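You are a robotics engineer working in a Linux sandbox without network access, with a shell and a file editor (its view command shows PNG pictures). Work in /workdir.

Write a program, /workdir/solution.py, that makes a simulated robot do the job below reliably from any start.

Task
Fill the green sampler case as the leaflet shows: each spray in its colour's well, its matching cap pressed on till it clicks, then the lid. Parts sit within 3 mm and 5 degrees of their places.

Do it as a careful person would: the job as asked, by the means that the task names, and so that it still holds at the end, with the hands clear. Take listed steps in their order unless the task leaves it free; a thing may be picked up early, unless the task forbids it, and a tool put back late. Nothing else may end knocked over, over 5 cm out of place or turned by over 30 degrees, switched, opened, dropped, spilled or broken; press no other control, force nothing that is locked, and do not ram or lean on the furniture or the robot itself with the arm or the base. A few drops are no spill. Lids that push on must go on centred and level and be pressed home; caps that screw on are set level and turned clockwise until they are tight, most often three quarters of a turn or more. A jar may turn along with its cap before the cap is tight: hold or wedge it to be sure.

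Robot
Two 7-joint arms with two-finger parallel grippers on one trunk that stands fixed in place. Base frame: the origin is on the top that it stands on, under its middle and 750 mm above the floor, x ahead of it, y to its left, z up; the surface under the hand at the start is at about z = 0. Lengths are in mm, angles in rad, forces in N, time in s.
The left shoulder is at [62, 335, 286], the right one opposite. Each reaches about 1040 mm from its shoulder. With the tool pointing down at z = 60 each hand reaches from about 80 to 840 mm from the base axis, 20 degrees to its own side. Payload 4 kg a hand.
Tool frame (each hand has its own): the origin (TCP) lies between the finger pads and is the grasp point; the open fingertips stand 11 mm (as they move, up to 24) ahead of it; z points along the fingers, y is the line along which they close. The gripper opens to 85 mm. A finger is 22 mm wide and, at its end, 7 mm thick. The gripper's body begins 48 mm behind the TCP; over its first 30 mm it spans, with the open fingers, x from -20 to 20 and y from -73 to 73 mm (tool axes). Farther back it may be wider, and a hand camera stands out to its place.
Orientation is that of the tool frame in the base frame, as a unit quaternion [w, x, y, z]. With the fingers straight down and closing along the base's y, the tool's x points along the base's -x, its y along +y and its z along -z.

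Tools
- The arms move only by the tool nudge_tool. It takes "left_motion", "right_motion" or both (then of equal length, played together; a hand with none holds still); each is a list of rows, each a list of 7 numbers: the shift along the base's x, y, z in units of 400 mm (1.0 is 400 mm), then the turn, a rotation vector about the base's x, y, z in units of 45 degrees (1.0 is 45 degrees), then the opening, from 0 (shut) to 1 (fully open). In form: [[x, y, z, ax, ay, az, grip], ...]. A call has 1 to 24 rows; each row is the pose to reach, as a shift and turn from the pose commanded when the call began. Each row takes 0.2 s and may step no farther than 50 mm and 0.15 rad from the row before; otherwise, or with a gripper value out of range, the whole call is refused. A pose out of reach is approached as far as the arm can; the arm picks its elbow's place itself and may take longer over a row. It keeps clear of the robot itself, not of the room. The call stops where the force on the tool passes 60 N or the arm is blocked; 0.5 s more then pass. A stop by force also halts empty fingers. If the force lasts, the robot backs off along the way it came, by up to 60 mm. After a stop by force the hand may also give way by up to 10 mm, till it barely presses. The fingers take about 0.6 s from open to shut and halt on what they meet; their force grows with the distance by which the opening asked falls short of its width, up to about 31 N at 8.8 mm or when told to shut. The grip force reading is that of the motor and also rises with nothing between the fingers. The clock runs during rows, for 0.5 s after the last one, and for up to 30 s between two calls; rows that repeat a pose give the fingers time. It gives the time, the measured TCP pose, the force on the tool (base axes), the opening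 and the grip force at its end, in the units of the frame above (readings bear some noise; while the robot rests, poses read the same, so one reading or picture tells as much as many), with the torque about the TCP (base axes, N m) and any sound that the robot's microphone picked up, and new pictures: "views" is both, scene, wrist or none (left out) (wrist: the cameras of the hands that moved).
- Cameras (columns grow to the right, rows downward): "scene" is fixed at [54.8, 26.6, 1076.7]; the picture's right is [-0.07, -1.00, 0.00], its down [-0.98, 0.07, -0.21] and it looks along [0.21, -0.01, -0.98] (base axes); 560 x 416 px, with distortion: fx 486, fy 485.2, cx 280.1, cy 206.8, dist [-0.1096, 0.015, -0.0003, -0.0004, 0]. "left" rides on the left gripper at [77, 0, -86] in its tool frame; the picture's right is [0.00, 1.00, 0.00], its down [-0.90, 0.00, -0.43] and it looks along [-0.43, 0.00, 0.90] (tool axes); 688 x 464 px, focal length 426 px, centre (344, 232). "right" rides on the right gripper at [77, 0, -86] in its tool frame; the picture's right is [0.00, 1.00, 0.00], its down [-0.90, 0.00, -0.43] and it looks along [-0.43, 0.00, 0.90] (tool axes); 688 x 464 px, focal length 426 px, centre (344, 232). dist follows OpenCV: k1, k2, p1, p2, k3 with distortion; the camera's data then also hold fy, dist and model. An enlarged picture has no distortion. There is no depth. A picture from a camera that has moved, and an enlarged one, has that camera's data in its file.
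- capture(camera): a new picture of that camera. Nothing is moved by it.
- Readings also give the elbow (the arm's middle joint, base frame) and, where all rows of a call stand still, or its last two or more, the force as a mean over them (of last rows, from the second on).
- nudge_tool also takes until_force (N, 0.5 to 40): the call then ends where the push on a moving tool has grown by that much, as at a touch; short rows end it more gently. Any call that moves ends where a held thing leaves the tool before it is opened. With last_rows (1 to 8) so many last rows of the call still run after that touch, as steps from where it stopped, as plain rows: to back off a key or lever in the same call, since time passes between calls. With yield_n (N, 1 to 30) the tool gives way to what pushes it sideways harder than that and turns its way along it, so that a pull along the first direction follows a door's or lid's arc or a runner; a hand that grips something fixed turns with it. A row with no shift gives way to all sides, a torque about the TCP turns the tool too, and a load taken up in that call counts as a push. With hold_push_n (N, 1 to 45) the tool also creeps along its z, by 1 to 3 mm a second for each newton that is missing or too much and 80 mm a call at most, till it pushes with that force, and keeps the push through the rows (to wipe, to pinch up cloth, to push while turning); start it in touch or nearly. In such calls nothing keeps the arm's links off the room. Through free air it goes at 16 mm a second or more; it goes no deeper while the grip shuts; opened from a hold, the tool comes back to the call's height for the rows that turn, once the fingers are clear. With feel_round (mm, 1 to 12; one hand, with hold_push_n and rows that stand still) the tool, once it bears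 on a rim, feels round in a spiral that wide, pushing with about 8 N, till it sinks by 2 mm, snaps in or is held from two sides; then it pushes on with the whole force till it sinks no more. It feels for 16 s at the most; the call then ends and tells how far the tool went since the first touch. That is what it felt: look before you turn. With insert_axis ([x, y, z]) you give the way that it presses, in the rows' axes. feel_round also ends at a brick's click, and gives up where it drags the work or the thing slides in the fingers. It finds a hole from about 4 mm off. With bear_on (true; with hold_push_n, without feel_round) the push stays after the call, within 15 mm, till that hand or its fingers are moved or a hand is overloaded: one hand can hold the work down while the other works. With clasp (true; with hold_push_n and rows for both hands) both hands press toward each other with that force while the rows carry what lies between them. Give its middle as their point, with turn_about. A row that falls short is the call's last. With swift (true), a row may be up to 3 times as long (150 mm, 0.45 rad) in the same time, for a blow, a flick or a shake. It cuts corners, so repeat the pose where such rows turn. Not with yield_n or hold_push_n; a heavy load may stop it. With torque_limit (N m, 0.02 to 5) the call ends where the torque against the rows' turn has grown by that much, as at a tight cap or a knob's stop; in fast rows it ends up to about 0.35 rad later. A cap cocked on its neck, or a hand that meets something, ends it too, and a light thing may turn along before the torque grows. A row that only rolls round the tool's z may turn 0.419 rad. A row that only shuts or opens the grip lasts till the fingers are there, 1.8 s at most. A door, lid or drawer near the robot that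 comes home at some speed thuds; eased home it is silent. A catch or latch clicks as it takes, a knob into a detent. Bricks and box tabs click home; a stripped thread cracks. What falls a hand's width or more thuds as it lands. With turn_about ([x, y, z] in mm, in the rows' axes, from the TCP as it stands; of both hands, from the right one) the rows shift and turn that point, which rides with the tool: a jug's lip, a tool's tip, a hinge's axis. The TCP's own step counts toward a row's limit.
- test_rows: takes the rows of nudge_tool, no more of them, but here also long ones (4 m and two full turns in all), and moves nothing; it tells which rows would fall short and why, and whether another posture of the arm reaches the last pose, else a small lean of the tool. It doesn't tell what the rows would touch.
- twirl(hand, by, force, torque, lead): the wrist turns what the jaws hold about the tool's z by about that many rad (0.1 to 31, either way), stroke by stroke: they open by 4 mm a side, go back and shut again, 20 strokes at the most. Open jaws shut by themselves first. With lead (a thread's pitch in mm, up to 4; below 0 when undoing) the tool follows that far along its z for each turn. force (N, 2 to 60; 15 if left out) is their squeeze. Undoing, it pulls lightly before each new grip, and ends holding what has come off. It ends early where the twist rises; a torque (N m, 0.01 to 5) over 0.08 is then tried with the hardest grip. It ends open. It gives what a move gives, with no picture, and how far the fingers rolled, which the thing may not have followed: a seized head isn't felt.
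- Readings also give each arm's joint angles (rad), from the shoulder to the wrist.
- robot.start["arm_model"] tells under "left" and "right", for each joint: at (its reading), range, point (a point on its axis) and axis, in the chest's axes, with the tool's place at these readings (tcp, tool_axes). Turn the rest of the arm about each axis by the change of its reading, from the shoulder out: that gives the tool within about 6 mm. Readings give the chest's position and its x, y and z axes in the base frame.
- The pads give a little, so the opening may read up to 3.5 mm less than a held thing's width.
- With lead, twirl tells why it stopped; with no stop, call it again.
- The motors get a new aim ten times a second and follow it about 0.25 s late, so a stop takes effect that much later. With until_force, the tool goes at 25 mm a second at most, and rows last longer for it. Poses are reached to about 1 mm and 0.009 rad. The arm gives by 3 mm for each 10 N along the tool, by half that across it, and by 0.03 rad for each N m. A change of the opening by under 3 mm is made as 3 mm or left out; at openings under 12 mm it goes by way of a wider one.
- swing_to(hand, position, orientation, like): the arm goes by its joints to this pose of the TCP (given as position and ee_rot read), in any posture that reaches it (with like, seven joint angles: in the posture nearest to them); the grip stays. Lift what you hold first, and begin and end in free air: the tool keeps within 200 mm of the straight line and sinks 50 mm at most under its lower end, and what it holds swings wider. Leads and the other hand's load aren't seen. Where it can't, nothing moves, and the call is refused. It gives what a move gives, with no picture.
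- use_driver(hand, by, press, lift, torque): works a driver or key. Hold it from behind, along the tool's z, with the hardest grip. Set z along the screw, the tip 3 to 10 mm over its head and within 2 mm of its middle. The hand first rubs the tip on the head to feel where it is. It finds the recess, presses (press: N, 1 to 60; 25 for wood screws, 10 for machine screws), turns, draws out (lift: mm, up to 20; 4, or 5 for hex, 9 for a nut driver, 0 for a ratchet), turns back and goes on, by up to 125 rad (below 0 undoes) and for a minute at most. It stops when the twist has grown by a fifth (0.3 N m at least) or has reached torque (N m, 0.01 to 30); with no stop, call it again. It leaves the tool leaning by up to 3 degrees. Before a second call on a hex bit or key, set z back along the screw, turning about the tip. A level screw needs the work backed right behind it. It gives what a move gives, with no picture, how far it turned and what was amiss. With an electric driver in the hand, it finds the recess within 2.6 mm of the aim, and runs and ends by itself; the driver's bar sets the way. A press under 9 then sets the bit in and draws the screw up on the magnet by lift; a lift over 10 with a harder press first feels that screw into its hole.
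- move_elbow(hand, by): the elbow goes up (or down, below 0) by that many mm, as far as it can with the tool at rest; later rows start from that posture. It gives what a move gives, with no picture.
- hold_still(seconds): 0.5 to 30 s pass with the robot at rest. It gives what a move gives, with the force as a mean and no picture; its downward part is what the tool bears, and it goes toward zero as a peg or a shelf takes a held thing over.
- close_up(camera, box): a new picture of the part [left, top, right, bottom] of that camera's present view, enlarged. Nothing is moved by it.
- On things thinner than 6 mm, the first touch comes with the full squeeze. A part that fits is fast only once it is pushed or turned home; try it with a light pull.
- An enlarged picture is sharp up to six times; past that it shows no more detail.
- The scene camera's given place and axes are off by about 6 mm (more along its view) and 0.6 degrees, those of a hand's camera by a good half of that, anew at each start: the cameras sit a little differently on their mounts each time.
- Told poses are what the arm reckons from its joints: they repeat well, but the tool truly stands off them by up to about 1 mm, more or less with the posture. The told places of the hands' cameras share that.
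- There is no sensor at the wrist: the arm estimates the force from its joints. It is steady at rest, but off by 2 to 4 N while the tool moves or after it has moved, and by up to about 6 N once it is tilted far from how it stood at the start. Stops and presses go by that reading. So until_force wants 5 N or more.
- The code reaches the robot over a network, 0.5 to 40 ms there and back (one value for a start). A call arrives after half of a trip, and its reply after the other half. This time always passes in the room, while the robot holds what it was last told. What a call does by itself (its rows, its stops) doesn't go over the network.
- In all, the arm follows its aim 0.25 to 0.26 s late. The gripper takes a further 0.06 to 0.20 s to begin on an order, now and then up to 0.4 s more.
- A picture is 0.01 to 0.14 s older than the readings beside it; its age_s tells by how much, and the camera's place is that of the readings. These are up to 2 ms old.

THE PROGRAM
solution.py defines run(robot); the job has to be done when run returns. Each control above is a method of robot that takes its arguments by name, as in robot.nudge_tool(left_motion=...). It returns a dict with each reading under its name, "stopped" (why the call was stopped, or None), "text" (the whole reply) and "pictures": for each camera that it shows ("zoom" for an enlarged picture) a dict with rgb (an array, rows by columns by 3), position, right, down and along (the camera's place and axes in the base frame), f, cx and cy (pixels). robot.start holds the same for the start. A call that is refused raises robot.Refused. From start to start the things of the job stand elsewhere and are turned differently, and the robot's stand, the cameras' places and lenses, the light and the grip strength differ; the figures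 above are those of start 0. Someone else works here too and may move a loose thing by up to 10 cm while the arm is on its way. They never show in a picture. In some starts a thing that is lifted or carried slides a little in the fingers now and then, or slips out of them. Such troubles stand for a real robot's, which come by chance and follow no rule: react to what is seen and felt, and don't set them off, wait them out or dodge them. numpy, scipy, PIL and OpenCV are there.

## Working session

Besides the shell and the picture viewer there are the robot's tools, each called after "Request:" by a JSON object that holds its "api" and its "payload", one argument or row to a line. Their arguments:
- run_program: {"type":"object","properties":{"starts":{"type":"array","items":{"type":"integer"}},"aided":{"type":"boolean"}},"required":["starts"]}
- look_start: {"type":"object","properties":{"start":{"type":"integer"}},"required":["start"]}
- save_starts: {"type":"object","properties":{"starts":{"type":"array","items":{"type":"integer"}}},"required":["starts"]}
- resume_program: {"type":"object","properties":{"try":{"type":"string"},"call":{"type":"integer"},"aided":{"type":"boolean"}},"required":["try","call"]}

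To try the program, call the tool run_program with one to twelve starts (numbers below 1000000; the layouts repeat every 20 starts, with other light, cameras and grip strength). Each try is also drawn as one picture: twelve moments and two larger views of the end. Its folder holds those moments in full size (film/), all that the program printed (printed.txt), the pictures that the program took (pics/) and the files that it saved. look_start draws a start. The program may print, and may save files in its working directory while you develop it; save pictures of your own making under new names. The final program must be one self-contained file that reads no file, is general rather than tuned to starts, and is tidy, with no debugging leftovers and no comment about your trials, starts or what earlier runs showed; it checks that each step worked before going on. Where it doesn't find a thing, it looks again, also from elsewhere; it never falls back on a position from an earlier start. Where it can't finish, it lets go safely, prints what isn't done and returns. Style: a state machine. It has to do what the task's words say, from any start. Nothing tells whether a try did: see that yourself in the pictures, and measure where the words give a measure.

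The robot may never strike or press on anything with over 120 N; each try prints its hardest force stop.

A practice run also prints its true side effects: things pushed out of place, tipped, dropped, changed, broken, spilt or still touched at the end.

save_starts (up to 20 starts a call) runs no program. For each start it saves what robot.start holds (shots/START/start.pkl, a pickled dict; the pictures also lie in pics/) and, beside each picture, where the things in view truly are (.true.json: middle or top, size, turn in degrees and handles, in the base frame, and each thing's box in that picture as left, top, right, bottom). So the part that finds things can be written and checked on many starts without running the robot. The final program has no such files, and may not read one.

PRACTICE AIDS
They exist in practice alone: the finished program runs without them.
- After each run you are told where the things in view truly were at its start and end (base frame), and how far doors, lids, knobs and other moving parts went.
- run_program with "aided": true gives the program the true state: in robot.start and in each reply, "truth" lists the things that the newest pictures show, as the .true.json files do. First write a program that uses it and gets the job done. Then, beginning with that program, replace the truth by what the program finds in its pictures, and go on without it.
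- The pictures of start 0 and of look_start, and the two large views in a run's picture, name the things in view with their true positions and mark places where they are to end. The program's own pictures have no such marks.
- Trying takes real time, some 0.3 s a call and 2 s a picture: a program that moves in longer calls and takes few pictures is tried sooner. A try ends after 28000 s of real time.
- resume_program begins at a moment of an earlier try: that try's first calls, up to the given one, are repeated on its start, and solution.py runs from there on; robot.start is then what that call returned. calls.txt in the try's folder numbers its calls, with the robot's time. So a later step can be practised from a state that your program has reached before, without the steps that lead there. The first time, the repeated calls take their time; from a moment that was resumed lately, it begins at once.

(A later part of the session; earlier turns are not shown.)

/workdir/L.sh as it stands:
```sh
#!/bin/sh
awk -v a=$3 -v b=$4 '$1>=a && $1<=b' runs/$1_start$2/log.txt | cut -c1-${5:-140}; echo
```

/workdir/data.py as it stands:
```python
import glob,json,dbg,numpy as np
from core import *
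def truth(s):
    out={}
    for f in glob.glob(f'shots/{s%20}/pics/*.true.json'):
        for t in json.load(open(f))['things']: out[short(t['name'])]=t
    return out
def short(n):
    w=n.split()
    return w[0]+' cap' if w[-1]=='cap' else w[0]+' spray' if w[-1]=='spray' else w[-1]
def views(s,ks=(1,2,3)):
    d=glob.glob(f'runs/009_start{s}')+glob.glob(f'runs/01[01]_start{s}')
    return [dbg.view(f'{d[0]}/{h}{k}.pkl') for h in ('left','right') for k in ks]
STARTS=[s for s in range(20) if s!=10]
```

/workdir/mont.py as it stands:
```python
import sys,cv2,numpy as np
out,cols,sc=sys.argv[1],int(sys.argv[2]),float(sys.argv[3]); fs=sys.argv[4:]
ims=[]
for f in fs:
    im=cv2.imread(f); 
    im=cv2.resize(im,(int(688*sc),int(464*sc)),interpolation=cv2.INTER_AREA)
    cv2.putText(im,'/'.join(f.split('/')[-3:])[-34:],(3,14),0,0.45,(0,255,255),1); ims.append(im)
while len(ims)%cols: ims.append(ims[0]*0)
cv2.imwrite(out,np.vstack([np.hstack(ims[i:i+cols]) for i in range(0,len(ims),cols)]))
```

```bash
cd /workdir && cat src/d_things.py
```

```text
# --------------------------------------------------------------------------- the things of the job


def probes_at(points, mark, weight, normals=(0, 0, 0)):
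    points = np.reshape(points, (-1, 3))
    return np.c_[points, np.broadcast_to(normals, points.shape), np.tile((mark, weight), (len(points), 1))]


def circle(count):
    turns = np.arange(count) * 2 * np.pi / count
    return np.c_[np.cos(turns), np.sin(turns), np.zeros(count)]


def cone(distance, slant, count=4):
    """Offsets of one length all round the vertical, at a slant from it."""
    return list(distance * (np.cos(np.radians(slant)) * Z + np.sin(np.radians(slant)) * circle(count)))


def box_outline(size, eye):
    """The edges of a box that stand against the background."""
    half, edges = size / 2, []
    for i, j, k in ((0, 1, 2), (1, 2, 0), (2, 0, 1)):
        for a, b in grid((-1, 1), (-1, 1)):
            if (a * eye[j] > half[j]) != (b * eye[k] > half[k]):
                middle, run = half * (a * np.eye(3)[j] + b * np.eye(3)[k]), (half[i] - 1.5) * np.eye(3)[i]
                edges.append(segment(middle - run, middle + run, -unit(middle), GREEN, 3.0))
    return np.vstack(edges)


def flanks(radius, low, high, eye, mark):
    """The two lines along which a cylinder about z stands against the background."""
    bearing, spread = np.arctan2(eye[1], eye[0]), np.arccos(min(1.0, radius / max(norm(eye[:2]), 1e-6)))
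    outs = [np.array([np.cos(a), np.sin(a), 0]) for a in (bearing - spread, bearing + spread)]
    edges = np.vstack([segment(radius * out + low * Z, radius * out + high * Z, -out, mark, 0.8) for out in outs])
    return edges if spread > 0.9 else edges[:0]


def arc(radius, z, eye, side, mark, *faces):
    """The part of a circle about z where each face (radial, axial, least cosine) turns to the eye."""
    outs = circle(int(7 * radius))
    points = radius * outs + z * Z
    sight, keep = unit(eye - points), np.ones(len(outs), bool)
    for radial, axial, least in faces:
        keep &= (unit(radial * outs + axial * Z) * sight).sum(1) > least
    return np.c_[points, np.cross(Z, outs), side[0] * outs + side[1] * Z, np.full(len(outs), mark)][keep]


def rim(radius, z, eye, mark, face, other):
    """The part of the corner between two faces of a round thing that stands against the background."""
    side = -unit(np.add(face, other))
    return np.vstack([arc(radius, z, eye, side, mark, (*a, 0.0), (-b[0], -b[1], 0.0))
                      for a, b in ((face, other), (other, face))])


class Thing:
    """Something on the table: its looks, its bulk and where it was last seen.

    The frame is at its middle. Coarse probes find it; its edges then give the exact pose.
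    """

    name, size, round = "", np.zeros(3), False
    mark, step, yaws = GREEN, 8.0, range(0, 180, 9)
    slack, reaches, restarts, enough = (6, 6, 1, 1, 1, 4), (8, 5, 3, 2, 1), (), 0.9
    held_reaches, held_share = (4, 2.5, 1.5, 1, 0.6, 0.4), 0.65
    oriented = True  # whether it is known which end is which

    def __init__(self):
        self.frame, self.seen = shift(330, 0, 0), False

    @property
    def place(self):
        return self.frame[:3, 3]

    def solid(self, frame=None):
        return Solid(self.frame if frame is None else frame, self.size, self.round)

    def solids(self):
        return [self.solid()]

    def width(self, hold):
        """Its size between the fingers when the tool has this pose in its frame."""
        return self.size[np.argmax(np.abs(hold[:3, 1]))]

    def lies(self):
        return abs(self.frame[2, 2]) < 0.7

    def aspects(self):
        """Its frames that differ only by symmetry; the x of a round thing that lies points up."""
        if not self.round:
            return [self.frame]
        return [along(self.place, self.frame[:3, 2])] if self.lies() else [self.frame @ spin for spin in spins()]

    def attitudes(self):
        """The ways in which it can be set down on a floor at z = 0."""
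        ways = [shift(z=self.size[2] / 2)] + [shift(z=self.size[0] / 2) @ turn(Y, -90)] * self.round
        return [spin @ way for way in ways for spin in spins(30)]

    def held_edges(self, eye, _gap):
        return self.edges(eye)

    def shows_in(self, _view, _frame):
        """Whether the view has its colour at that pose; edges that are marked by a colour need no such proof."""
        return True

    def in_hand(self, grip, view, gap):
        """Its pose between the pads, where it may have slid or swivelled; None if it is not seen."""
        slides = grid(np.arange(-12, 13, 3), (0,), np.arange(-12, 13, 3), (0,), (0, -0.12, 0.12, -0.25, 0.25), (0,))
        sizes = norm(slides * (1, 1, 1, 1, 25, 1), axis=1)
        centred, best = moved(grip, -grip[1, 3] * Y), (None, 0.0)
        order = np.argsort(sizes)
        for tried, i in enumerate([order[0], *order]):
            frame, share, seen = fit(lambda eye: self.held_edges(eye, gap), nudged(centred, slides[i]), [view],
                                     (4, 0.3, 4, 0.4, 6, 0.6), self.held_reaches if tried else self.held_reaches[-2:] * 2)
            if share > self.held_share and seen > 25 and share - sizes[i] / 100 > best[1] and self.shows_in(view, frame):
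                best = frame, share - sizes[i] / 100
            if best[1] > max(0.95 - tried / 100, 0.75):
                break
        return best[0]

    def spots(self, views, z):
        """The places at a height that show this thing's mark in some view."""
        found = [view.at_height(np.argwhere((view.tints[..., self.mark] > 0.5) & (view.hidden == 0))[::2, ::-1], z)
                 for view in views]
        cells = np.unique(np.round(np.vstack(found)[:, :2] / self.step), axis=0) * self.step
        cells = cells[np.all((cells > (30, -430)) & (cells < (730, 620)), 1)]
        return np.c_[cells, np.zeros(len(cells))]

    def resting(self, views, board, attitudes, height):
        """Frames in these attitudes, that high over the table and over the board, where the views suggest."""
        for floor, margin in ((0, -3), (Board.TOP, 3)):
            spots = self.spots(views, floor + height)
            yield arranged(spots[board.floor(spots, margin) == floor] + (floor + height) * Z, attitudes)

    def guesses(self, views, board):
        """Families of frames to try, each with the merit that one of them has to reach."""
        upright = self.resting(views, board, [turn(Z, yaw) for yaw in self.yaws], self.size[2] / 2)
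        return [(frames, self.enough) for frames in upright]

    def refine(self, frame, views, slack=None):
        """The pose near this one that suits the views best, the share of its edges that show, and its merit."""
        slack = slack or self.slack
        first = fit(self.edges, frame, views, slack, self.reaches)
        again = [fit(self.edges, moved(start, apply(turn(Z, heading(start)), (*by, 0))), views, slack, self.reaches[2:])
                 for start in (frame, first[0]) for by in self.restarts if first[1] < 0.95]
        frame, share, seen = max([first] + again, key=lambda result: result[1])
        return frame, share * (seen >= 25), (share + probe(self.probes, frame[None], views)[0]) * (seen >= 25)

    def find(self, views, board):
        """The pose that suits the views best and how well it does; or None and 0."""
        nudges = grid(*[np.linspace(-self.step, self.step, 5)] * 2, (0,))
        best = None, 0.0
        for frames, enough in self.guesses(views, board):
            scores = [probe(self.probes, frames[i:i + 2000], views) for i in range(0, len(frames), 2000)]
            for guess in peaks(frames, np.concatenate([[]] + scores), min(self.size[1], 25), 2 if self.round else 6):
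                near = arranged(nudges + guess[:3, 3], [turn(Z, a * self.yaws.step) @ pose(guess[:3, :3])
                                                        for a in np.linspace(-0.6, 0.6, 5)])
                frame, _, merit = self.refine(near[np.argmax(probe(self.probes, near, views))], views)
                if merit > max(best[1], enough):
                    best = frame, merit
        return best


class Board(Thing):
    """The grey board with its wooden rim; x runs from its left end to its right."""

    TOP, GREY = 9.0, (130, 122, 111)
    name, size, yaws = "board", np.array([680.0, 265.0, TOP]), range(-102, -77)
    slack = (6, 6, 0.3, 0.05, 0.05, 1)
    probes = np.vstack([probes_at(rectangle(4.5 * Z, 336 - inset, 128.5 - inset, 1, ANY, 12, 40)[:, :3], WOOD, weight)
                        for inset, weight in ((0, 1), (10, -0.5))])

    def guesses(self, views, board):
        places = grid(np.arange(220, 400, 6), np.arange(-70, 140, 7), (4.5,))
        return [(arranged(places, [turn(Z, yaw) for yaw in self.yaws]), 0.8)]

    def edges(self, _eye):
        return rectangle(4.5 * Z, 332, 124.5, 1, WOOD, spacing=6)

    def rings(self):
        """The middles of the wooden rings that the sprays stand in."""
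        return apply(self.frame, grid(-108.2 - 48 * np.arange(5), (-57.4,), (10.5,)))

    def screen(self):
        """What it hides behind it, without the things that lie on it."""
        return self.solid(moved(self.frame, -2 * Z))

    def solids(self):
        return [self.solid()] + [Solid(shift(*ring), (28, 28, 12), True) for ring in self.rings()]

    def floor(self, points, margin=0.0):
        """The height of what lies under these points."""
        local = np.abs(apply(inv(self.frame), points)[..., :2])
        return self.TOP * np.all(local <= self.size[:2] / 2 + margin, -1)


class Leaflet(Thing):
    """The sheet that leans back on its stand; the frame is at the middle of its foot, x to the back."""

    SHEET = turn(Y, 27)
    name, size, yaws, step = "leaflet", np.array([12.0, 420.0, 297.0]), range(-12, 13, 3), 10.0
    slack = (8, 8, 0.3, 0.1, 0.5, 2)
    probes = np.vstack([probes_at(apply(turn(Y, 27), grid((0,), ys, zs)), GREEN, weight) for ys, zs, weight in (
        ((-185, -130, -70), (58, 80), 1), ((-35, 20, 85), (55, 90), 1), ((120, 185), (65, 78), 1),
        ((-185, -130, -70), (38, 101), -1), ((-205, -53, 101, 206), (60, 80), -1), ((-150, -50, 50, 150), (8, -12), -1))])

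    def guesses(self, views, board):
        places = grid(np.arange(400, 600, 6), np.arange(-180, 200, 8), (0,))
        return [(arranged(places, [turn(Z, yaw) for yaw in self.yaws]), 1.0)]

    def edges(self, _eye):
        up = self.SHEET[:3, 2]
        return np.vstack([segment(-208 * Y, 208 * Y, up, LIGHT, 6)] + [
            segment(210 * s * Y, 210 * s * Y + 200 * up, -s * Y, ANY, 6) for s in (1, -1)])

    def solid(self, frame=None):
        return Solid(self.frame @ self.SHEET @ shift(4, 0, 148.5), self.size + (0, 8, 4))

    def solids(self):
        return [self.solid()] + [Solid(self.frame @ shift(x, 0, z / 2), (2 * (195 - x), 428, z))
                                 for x, z in ((115, 75), (135, 150), (160, 240))]


class Case(Thing):
    name, size = "case", np.array([178.0, 50.0, 32.0])
    slack, restarts = (6, 6, 0.4, 0.1, 0.2, 4), ((4, 0), (-4, 0), (0, 3), (0, -3))
    probes = np.vstack([probes_at(grid((-82, -40, 0, 40, 82), (-18, 18), (-14, 16)), GREEN, 1),
                        probes_at(grid((-80, -30, 30, 80), (-33, 33), (-16, 16)), GREEN, -1),
                        probes_at(grid((-97, 97), (-15, 15), (-16, 16)), GREEN, -1)])

    def edges(self, eye):
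        return box_outline(self.size, eye)



class Lid(Thing):
    name, size, enough = "lid", np.array([178.0, 50.0, 70.0]), 1.15
    slack, restarts = (6, 6, 2, 4, 4, 4), ((7.5, 0), (-7.5, 0), (15, 0), (-15, 0), (0, 7), (0, -7))
    probes = np.vstack([probes_at(grid((-70, -35, 0, 35, 70), (-9, 9), (35,)), GREEN, 1),
                        probes_at(grid((-82, -50, 50, 82), (-18, 18), (-33,)), GREEN, 1),
                        probes_at(grid((-80, -30, 30, 80), (-33, 33), (-35, 35)), GREEN, -1),
                        probes_at(grid((-97, 97), (-15, 15), (-35, 35)), GREEN, -1)])

    def top_edges(self, _eye):
        """Both sides of the gold line."""
        return np.vstack([rectangle(35 * Z, 81.35 + 0.7 * s, 18 + 0.7 * s, -s, LIGHT, 2.5) for s in (1, -1)])

    def edges(self, eye):
        return np.vstack([box_outline(self.size, eye), self.top_edges(eye)])

    def held_edges(self, eye, gap):
        """It gets a little narrower in a grip."""
        return self.edges(eye) * np.r_[1, (gap + 0.3) / self.size[1], np.ones(8)]


class Insert(Thing):
    """The foam block; x runs from the yellow well to the orange one."""

    PITCH, WELL_FLOOR = 32.0, -3.0
    name, size, mark, step, yaws = "insert", np.array([170.8, 42.8, 46.0]), 2, 4.0, range(0, 360, 6)
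    slack, reaches, enough = (4, 4, 2, 5, 5, 3), (5, 4, 3, 2, 1, 1), 0.7
    probes = np.vstack([probes_at(grid((32 * (i - 2) - 6, 32 * (i - 2) + 6), (-15, 15), (23,)), i, 1) for i in range(5)])

    def guesses(self, views, board):
        """It stands on the table or the board, or has come to rest on the rim of the case."""
        attitudes = [turn(Z, yaw) @ shift(y=15) for yaw in self.yaws]
        return [(arranged(self.spots(views, z + 23) + z * Z, attitudes), self.enough) for z in (29, 46, 63)]

    def edges(self, _eye):
        return np.vstack([rectangle((self.PITCH * (i - 2), y, 23), 11.03, 3.72, -1, i, 1.2, 1.5)
                          for i in range(5) for y in (15.13, -15.13)])

    def held_edges(self, eye, gap):
        """The whole block gets narrower in a grip."""
        return self.edges(eye) * np.r_[1, (gap + 0.2) / self.size[1], np.ones(8)]

    def seat(self, mark):
        """The pose of a spray in its well."""
        return self.frame @ shift(self.PITCH * (mark - 2), 0, self.WELL_FLOOR + 35)


class Spray(Thing):
    """z runs from its foot to its head."""

    BANDS = ((-20.0, -3.4), (8.0, 15.0))
    size, round, step, yaws = np.array([16.0, 16.0, 70.0]), True, 3.0, range(0, 360, 10)
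    slack, reaches, restarts = (3, 3, 0.5, 0.5, 0.5, 4), (2, 1.5, 1, 0.6), 2 * circle(4)[:, :2]

    def __init__(self, mark):
        super().__init__()
        self.mark, self.name = mark, f"{COLOURS[mark]} spray"
        outs = circle(10)
        self.probes = np.vstack(
            [probes_at(8 * outs + z * Z, mark, weight, outs) for z, weight in ((-15, 1), (-8, 1), (11.5, 1), (2.3, -1))]
            + [probes_at(5.8 * outs + 22 * Z, GOLD, 0.5, outs), probes_at(35 * Z, mark, -4),
               probes_at(12 * outs - 8 * Z, mark, -0.3)])

    def guesses(self, views, board):
        standing = arranged(self.spots(views, Board.TOP + 25) + (Board.TOP + 35) * Z, [np.eye(4)])
        lying = self.resting(views, board, [turn(Z, yaw) @ turn(Y, 90) @ shift(z=12) for yaw in self.yaws], 8)
        ringed = arranged(board.rings() + 29 * Z, [np.eye(4)])
        return [(ringed, 0.55), (standing, self.enough)] + [(frames, 1.05) for frames in lying]

    def edges(self, eye):
        side = (1, 0, 0.25)
        edges = [flanks(5.85, 18, 25.5, eye, GOLD), flanks(5, 27, 33.5, eye, ANY), rim(5, 34.2, eye, ANY, (1, 0), (1, 1)),
                 rim(4.2, 35, eye, ANY, (1, 1), (0, 1)), arc(5.85, 17, eye, (0, 1), GOLD, side)]
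        for low, high in self.BANDS:
            edges += [flanks(8, low + 0.5, high - 0.5, eye, self.mark), arc(8, low, eye, (0, 1), self.mark, side),
                      arc(8, high, eye, (0, -1), self.mark, side)]
        return np.vstack(edges)

    def solids(self):
        return [Solid(self.frame @ shift(z=-9), (16, 16, 52), True), Solid(self.frame @ shift(z=26), (11.7, 11.7, 18), True)]

    def crown(self):
        """The pose of its cap when that is on."""
        return self.frame @ shift(z=28)


class Cap(Thing):
    """z runs from its open end to its closed one."""

    size, round, step, yaws = np.array([17.0, 17.0, 22.0]), True, 2.5, range(0, 180, 15)
    slack, reaches, restarts, enough = (3, 3, 0.3, 0.3, 0.3, 10), (3, 2, 1, 0.6, 0.6), 2 * circle(4)[:, :2], 0.75
    held_reaches, held_share, oriented = (1.5, 1, 0.6, 0.4, 0.3), 0.78, False

    def __init__(self, mark):
        super().__init__()
        self.mark, self.name = mark, f"{COLOURS[mark]} cap"
        outs = circle(6)
        self.probes = np.vstack([probes_at(r * outs + z * s * Z, mark, weight) for s in (1, -1)
                                 for r, z, weight in ((6.5, 9, 1), (11.5, 7, -1), (5, 14, -1))])

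    def guesses(self, views, board):
        lying = self.resting(views, board, [turn(Z, yaw) @ turn(Y, 90) for yaw in self.yaws], 8.5)
        return [(frames, self.enough) for frames in (*lying, *self.resting(views, board, [np.eye(4)], 11))]

    def outline(self, eye, mark):
        return np.vstack([flanks(8.5, -10.5, 9.5, eye, mark), rim(8.5, -11, eye, mark, (0, -1), (1, 0)),
                          rim(8.5, 10, eye, mark, (1, 0), (1, 1)), rim(7.5, 11, eye, mark, (1, 1), (0, 1))])

    def edges(self, eye):
        """Its glossy side may mirror the table, so plain edges count as well as coloured ones."""
        return np.vstack([self.outline(eye, self.mark), self.outline(eye, ANY)])

    def held_edges(self, eye, gap):
        """The pads shade its colour and mostly hide its flanks; its rim and chamfer still show."""
        if gap > self.size[0] + 1.5 or abs(unit(eye)[2]) > 0.85:
            return self.outline(eye, ANY)
        side = (1, 0, 0.25)
        return np.vstack([arc(radius, z, eye, (0, 1), ANY, side, *faces)
                          for radius, z, *faces in ((8.5, -11), (8.5, 10), (7.5, 11, (1, 1, 0.2)))])

    def shows_in(self, view, frame):
        covered = view.outline(self.solid(frame).corners()) > view.hidden
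        return view.tints[covered, self.mark].sum() > 0.08 * covered.sum()

    def bore_contrast(self, view, frame):
        """How much the view differs inside and outside of the bore's edge."""
        rgb = cv2.GaussianBlur(view.rgb, (0, 0), 1.5)
        inside, outside = (view.read(rgb, view.project(apply(frame, radius * circle(96) - 11 * Z))).reshape(12, 8, 3).mean(1)
                           for radius in (5.3, 6.9))
        return np.median(norm(inside - outside, axis=1) / (norm(inside + outside, axis=1) / 2 + 15))

    def orient(self, view):
        """Turns its frame the right way round, by whether the end that the view shows has a bore."""
        facing = self.frame if self.frame[:3, 2] @ (view.eye - self.place) < 0 else self.frame @ turn(X, 180)
        facing, away = (fit(self.edges, frame, [view], self.slack, (1, 0.6, 0.4))[0] for frame in (facing, facing @ turn(X, 180)))
        contrast = self.bore_contrast(view, facing)
        self.frame = facing if contrast > 0.12 else away
        self.oriented = angle(facing[:3, 2], self.place - view.eye) < 75 and not 0.09 < contrast < 0.15
```

```bash
cd /workdir && cat src/h_plan.py src/f_scene.py; ./L.sh 043 66 0 740 170 | grep -n -i -E "orange cap|PRINT|thud" | head -40; ls runs | tail -15
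```

```text
# --------------------------------------------------------------------------- choosing arms and poses

Plan = collections.namedtuple("Plan", "cost arm aspect hold rest")  # rest: where the thing is set down first, if at all


class Planner:
    """Chooses among the arms, holds and poses. With doubt, other choices than the best get their turn."""

    AWKWARD = 4.5  # the cost from which a detour is preferred

    def __init__(self, scene, arms):
        self.scene, self.arms = scene, arms
        self.idle = {arm: other.model.solids(other.model.posture(other.parking)[0], 15) for arm, other in zip(arms, arms[::-1])}
        self.doubt, self.dice = 0.0, np.random.default_rng(0)
        self.shunned = []  # arms and tool poses that have led to trouble

    def rate(self, arm, frames, gap, obstacles, closed=None):
        """How awkward and tight each pose is (inf if it can't be taken); where the fingers close, with the way down to it."""
        frames, shut = np.reshape(frames, (-1, 4, 4)), hand_balls(closed or gap)
        balls, obstacles = np.vstack([hand_balls(gap), shut]), obstacles + self.idle[arm]
        shut[:, 3] += 8 * (shut[:, 3] > 5)
        balls[:, 3] += 4 * (balls[:, 3] >= 10)
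        floors = [TABLE, Solid(self.scene.board.frame, self.scene.board.size + (6, 6, 0))]
        room = np.where(clearance(np.vstack([balls, shut]), frames, floors) > -0.8, np.inf, 0)
        for z in (0, 8, 20, 40, 70):
            left = room > 1.5
            room[left] = np.minimum(room[left], clearance(balls, shift(z=z) @ frames[left], obstacles))
        costs = np.full(len(frames), np.inf)
        for i in np.flatnonzero(room > 1.5):
            joints, cost = arm.model.posture(frames[i])
            if (np.isfinite(cost) and arm.model.trace(joints, between(frames[i], moved(frames[i], (110 if closed else 10) * Z)))
                    and clearance(arm.model.link_balls(joints), np.eye(4), obstacles + [TABLE])[0] > 15):
                failures = sum(other is arm and norm(difference(frame, frames[i]) * (1, 1, 1, 60, 60, 60)) < 25 for other, frame in self.shunned)
                costs[i] = cost + 3 / room[i] + self.AWKWARD * failures
        return costs + np.maximum(-arm.side * frames[:, 1, 3], 0) / 400 + self.doubt * self.dice.random(len(frames))

    def taking(self, step, arm, frames, hold):
        width = step.thing.width(np.reshape(hold, (-1, 4, 4))[0])
        return self.rate(arm, frames @ hold, width + step.spare, self.scene.obstacles(step.thing), width)

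    def goal(self, step, arm, hold):
        """The best of a step's goals for this hold, and its cost."""
        goals, width = step.goals(), step.thing.width(hold)
        costs = self.rate(arm, np.array(goals) @ hold, width + RELEASE / 3, self.scene.obstacles(step.thing, step.base), width)
        return goals[np.argmin(costs)], costs.min()

    def takes(self, step, options):
        """For options (arm, hold, cost), the plans that can take the thing where it lies."""
        aspects, plans = np.array(step.thing.aspects()), []
        for (arm, _), alike in itertools.groupby(options, lambda option: (option[0], step.thing.width(option[1]))):
            _, holds, extras = zip(*alike)
            costs = self.taking(step, arm, aspects, np.array(holds)[:, None]).reshape(len(holds), -1)
            plans += [Plan(extra + row.min(), arm, aspects[np.argmin(row)], hold, None) for hold, extra, row in zip(holds, extras, costs)]
        return sorted((plan for plan in plans if np.isfinite(plan.cost)), key=lambda plan: plan.cost)

    def plan(self, step, working):
        """How to take a step's thing: straight to its place, else to a rest from which it can go there, else into the open."""
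        def options(holds):
            return [(arm, hold, cost + 0.3 * (arm is not working)) for arm in self.arms for hold, cost in holds]

        placing = [(arm, hold, cost + self.goal(step, arm, hold)[1]) for arm, hold, cost in options(step.holds())]
        placing = [option for option in placing if np.isfinite(option[2])]
        if not placing:
            raise Trouble(f"no hand reaches the place of the {step.thing.name}")
        direct = self.takes(step, placing)
        if direct and direct[0].cost < min(option[2] for option in placing) + self.AWKWARD:
            return direct[0]
        batches = self.scene.rests(step.thing, step.base.place)
        for holds, dearest, stranded in ((step.handling_holds, self.AWKWARD, np.inf), (step.clearing_holds, np.inf, 9.0)):
            plans = [plan for plan in self.takes(step, options(holds())) if plan.cost < dearest]
            for rests, plan in itertools.product(batches, plans[:8]):
                costs = self.taking(step, plan.arm, rests, plan.hold)
                rests, costs = rests[np.isfinite(costs)], costs[np.isfinite(costs)]
                costs += np.minimum(np.min([cost + self.taking(step, arm, rests, hold) for arm, hold, cost in placing], 0), stranded)
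                if np.isfinite(costs).any():
                    return plan._replace(rest=rests[np.argmin(costs)])
        if not direct:
            raise Trouble(f"no hand can take the {step.thing.name}")
        return direct[0]

    def rest(self, step, arm):
        """A free place where the arm can set down what it holds, as it holds it; at worst a little above one."""
        for height, rests in itertools.product((0, 4, 8, 14), self.scene.rests(step.thing, arm.load[:3, 3])):
            rests = shift(z=height) @ rests
            costs = self.taking(step, arm, rests, inv(arm.grip))
            if np.isfinite(costs).any():
                return rests[np.argmin(costs)]
        raise Trouble(f"there is no place to set the {step.thing.name} down")

    def viewpoints(self, step, arm, goal):
        """Poses from which the arm that holds a step's thing can look at the base."""
        ground = self.scene.ground()
        hover = arm.hover(goal @ inv(arm.grip), ground)
        frames = np.array([arm.hover(moved(hover @ shift(x, y), up * Z), ground) for x, y, up in step.viewpoints])
        free = np.isfinite(self.rate(arm, frames, arm.gap, self.scene.obstacles()))
        free &= clearance(arm.balls(), frames, self.scene.obstacles()) > 10
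        return list(frames[free][:step.looks]) or [hover]

    def lookout(self, arms, point, offsets):
        """An arm and a pose whose camera looks at a point from one of the offsets; the first arm is preferred."""
        aims = np.reshape([along(point + offset, -offset) @ spin for offset in offsets for spin in spins(30)], (-1, 4, 4))
        options = []
        for arm in arms:
            frames = aims @ inv(arm.mount)
            costs = self.rate(arm, frames, OPEN, self.scene.obstacles() + [LOOSE]) + 0.3 * (arm is not arms[0])
            costs += [angle(frame[:3, 2], -Z) / 40 + norm(difference(arm.pose, frame)[3:]) / 4 for frame in frames]
            options += [(cost, arm, frame) for cost, frame in zip(costs, frames) if np.isfinite(cost)]
        return min(options, key=lambda option: option[0])[1:] if options else None


# --------------------------------------------------------------------------- the scene

LOOSE = Solid(shift(400, 0, 41), (800, 1400, 82))  # where a loose thing may stand unseen


class Scene:
    """All things and where they were last seen."""

    def __init__(self):
        self.board, self.leaflet, self.lid, self.case, self.insert = Board(), Leaflet(), Lid(), Case(), Insert()
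        self.sprays, self.caps = [Spray(mark) for mark in range(5)], [Cap(mark) for mark in range(5)]
        self.parts = [self.lid, self.case, self.insert] + self.sprays + self.caps
        self.packed = [self.case]  # the case and what it holds, which move as one

    def group(self, thing):
        return self.packed if thing in self.packed else [thing]

    def anchor(self, thing):
        """The part by which a thing's group is found."""
        return self.group(thing)[:2][-1]

    def known(self, *but):
        return [thing for thing in [self.leaflet] + self.parts if thing.seen and thing not in but]

    def obstacles(self, *but):
        return FIXTURES + self.board.solids()[1:] + [solid for thing in self.known(*but) for solid in thing.solids()]

    def screens(self, thing):
        """What may hide a thing."""
        return [solid for solid in self.obstacles(thing) + [self.board.screen()] if solid.distance(thing.place) > 0]

    def ground(self):
        """What a hand has to be above to move freely."""
        return [LOOSE] + [solid for thing in self.known(self.leaflet) for solid in thing.solids()]

    def lose(self, thing):
        for member in self.group(thing):
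            member.seen = False

    def move(self, thing, frame):
        """Notes a new pose; the anchor takes its group along."""
        members = self.group(thing) if thing is self.anchor(thing) else [thing]
        change = (level(frame[:3, 3], heading(frame)) if len(members) > 1 else frame) @ inv(thing.frame)
        for member in members:
            member.frame, member.seen = change @ member.frame, True

    def see(self, thing, views, guesses=None, slack=None):
        """Measures a thing near where it was, or near the guesses; says whether it is there."""
        frame, share, merit = max((thing.refine(guess, views, slack) for guess in guesses or [thing.frame]), key=lambda found: found[2])
        there = merit > thing.enough or share > 0.6
        if there:
            self.move(thing, frame)
        return there

    def seek(self, thing, views):
        """Looks for a thing anywhere in the views; says whether it was found."""
        others = self.known(thing, self.case if thing is self.insert else None)
        alike = [other.solid() for other in others if not other.round or other.mark == thing.mark]
        frame, _ = thing.find([view.steep().without(alike) for view in views], self.board)
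        if frame is not None:
            self.move(thing, frame)
            thing.oriented = type(thing).oriented
        return frame is not None

    def rests(self, thing, near):
        """Batches of poses at free and even places where a thing may be set down, the handiest first."""
        frames = arranged(grid(range(200, 441, 40), range(-360, 401, 40), (0,)), thing.attitudes())
        outline = Solid(np.eye(4), thing.size + 24).corners()
        floors = self.board.floor(outline @ frames[:, :3, :3].transpose(0, 2, 1) + frames[:, None, :3, 3])
        frames[:, 2, 3] += floors[:, 0]
        lost = [part.solid() for part in self.parts if not part.seen and part is not thing]
        room = clearance(thing.solid(np.eye(4)).balls(), frames, self.obstacles(thing) + lost)
        cost = np.where((np.ptp(floors, axis=1) == 0) & (room > 25), norm(frames[:, :3, 3] - near, axis=1) - 4 * room, np.inf)
        frames = frames[np.argsort(cost)[:np.isfinite(cost).sum()]]
        return [frames[i:i + 120] for i in range(0, len(frames), 120)]
97:378 heard thud
99:378 PRINT Trouble: the right arm stopped short (stopped in row 19 (right hand): the held thing left the tool; the commanded pose is now the measured one).
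113:429 heard thud
115:429 PRINT Trouble: the left arm stopped short (stopped in row 12 (left hand): the held thing left the tool; the commanded pose is now the measured one).
041_start44
041_start46
042_start47
043_start52
043_start53
043_start54
043_start55
043_start56
043_start57
043_start58
043_start59
043_start60
043_start64
043_start66
043_start67
```

```bash
cd /workdir && ls runs/043_start66 | head -5; ls runs/043_start66 | grep -E "k11[1-8]|k00[0-9]"; ./L.sh 043 66 0 60 170; cat fake.py; python3 mont.py my/m1.png 3 0.6 runs/043_start66/k112*.jpg runs/043_start66/k114*.jpg runs/043_start66/k118*.jpg
```

```text
calls.txt
film
film.png
k000_see.jpg
k000_see.pkl
k000_see.jpg
k000_see.pkl
k001_see.jpg
k001_see.pkl
k002_grip.jpg
k002_grip.pkl
k003_see.jpg
k003_see.pkl
k004_see.jpg
k004_see.pkl
k005_grip.jpg
k005_grip.pkl
k006_grip.jpg
k006_grip.pkl
k007_see.jpg
k007_see.pkl
k008_see.jpg
k008_see.pkl
k009_grip.jpg
k009_grip.pkl
k111_see.jpg
k111_see.pkl
k112_seek.jpg
k112_seek.pkl
k113_see.jpg
k113_see.pkl
k114_seek.jpg
k114_seek.pkl
k115_see.jpg
k115_see.pkl
k116_seek.jpg
k116_seek.pkl
k117_see.jpg
k117_see.pkl
k118_seek.jpg
k118_seek.pkl
0 SURVEY insert #0
41 PICK insert #20
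41   plan left lean 0 0.10  cpu 1

from data import *
import core,pickle
class Fake:
    class Refused(Exception): pass
    def __init__(s,n): s.start=pickle.load(open(f'shots/{n}/start.pkl','rb'))
def job_for(n):
    job=Job(Fake(n)); f=pickle.load(open(f'my/found{n}.pkl','rb'))
    for t in [job.scene.board,job.scene.leaflet]+job.scene.parts: t.frame=f[t.name]; t.seen=True
    return job
def job_at(folder,call=None):
    S=pickle.load(open(f'runs/{folder}/snaps.pkl','rb')); d=S[call or list(S)[-1]]
    r=Fake(0); r.start={**pickle.load(open(f'runs/{folder}/start.pkl','rb')),**d['readings']}
    job=Job(r); T={t.name:t for t in [job.scene.board,job.scene.leaflet]+job.scene.parts}
    for n,f in d['things'].items(): T[n].frame,T[n].seen,T[n].oriented=f
    job.scene.packed=[T[n] for n in d['packed']]
    for s,x in zip(job.steps,d['done']): s.done,s.clicked=x
    for a,x in zip(job.arms,d['arms']): vars(a).update(x); a.held=T.get(x['held'])
    job.arm=job.arms[d['arm']]; job.step=job.steps[d['step']]; job.rest=d['rest']; job.misses=d['misses']
    return job
```

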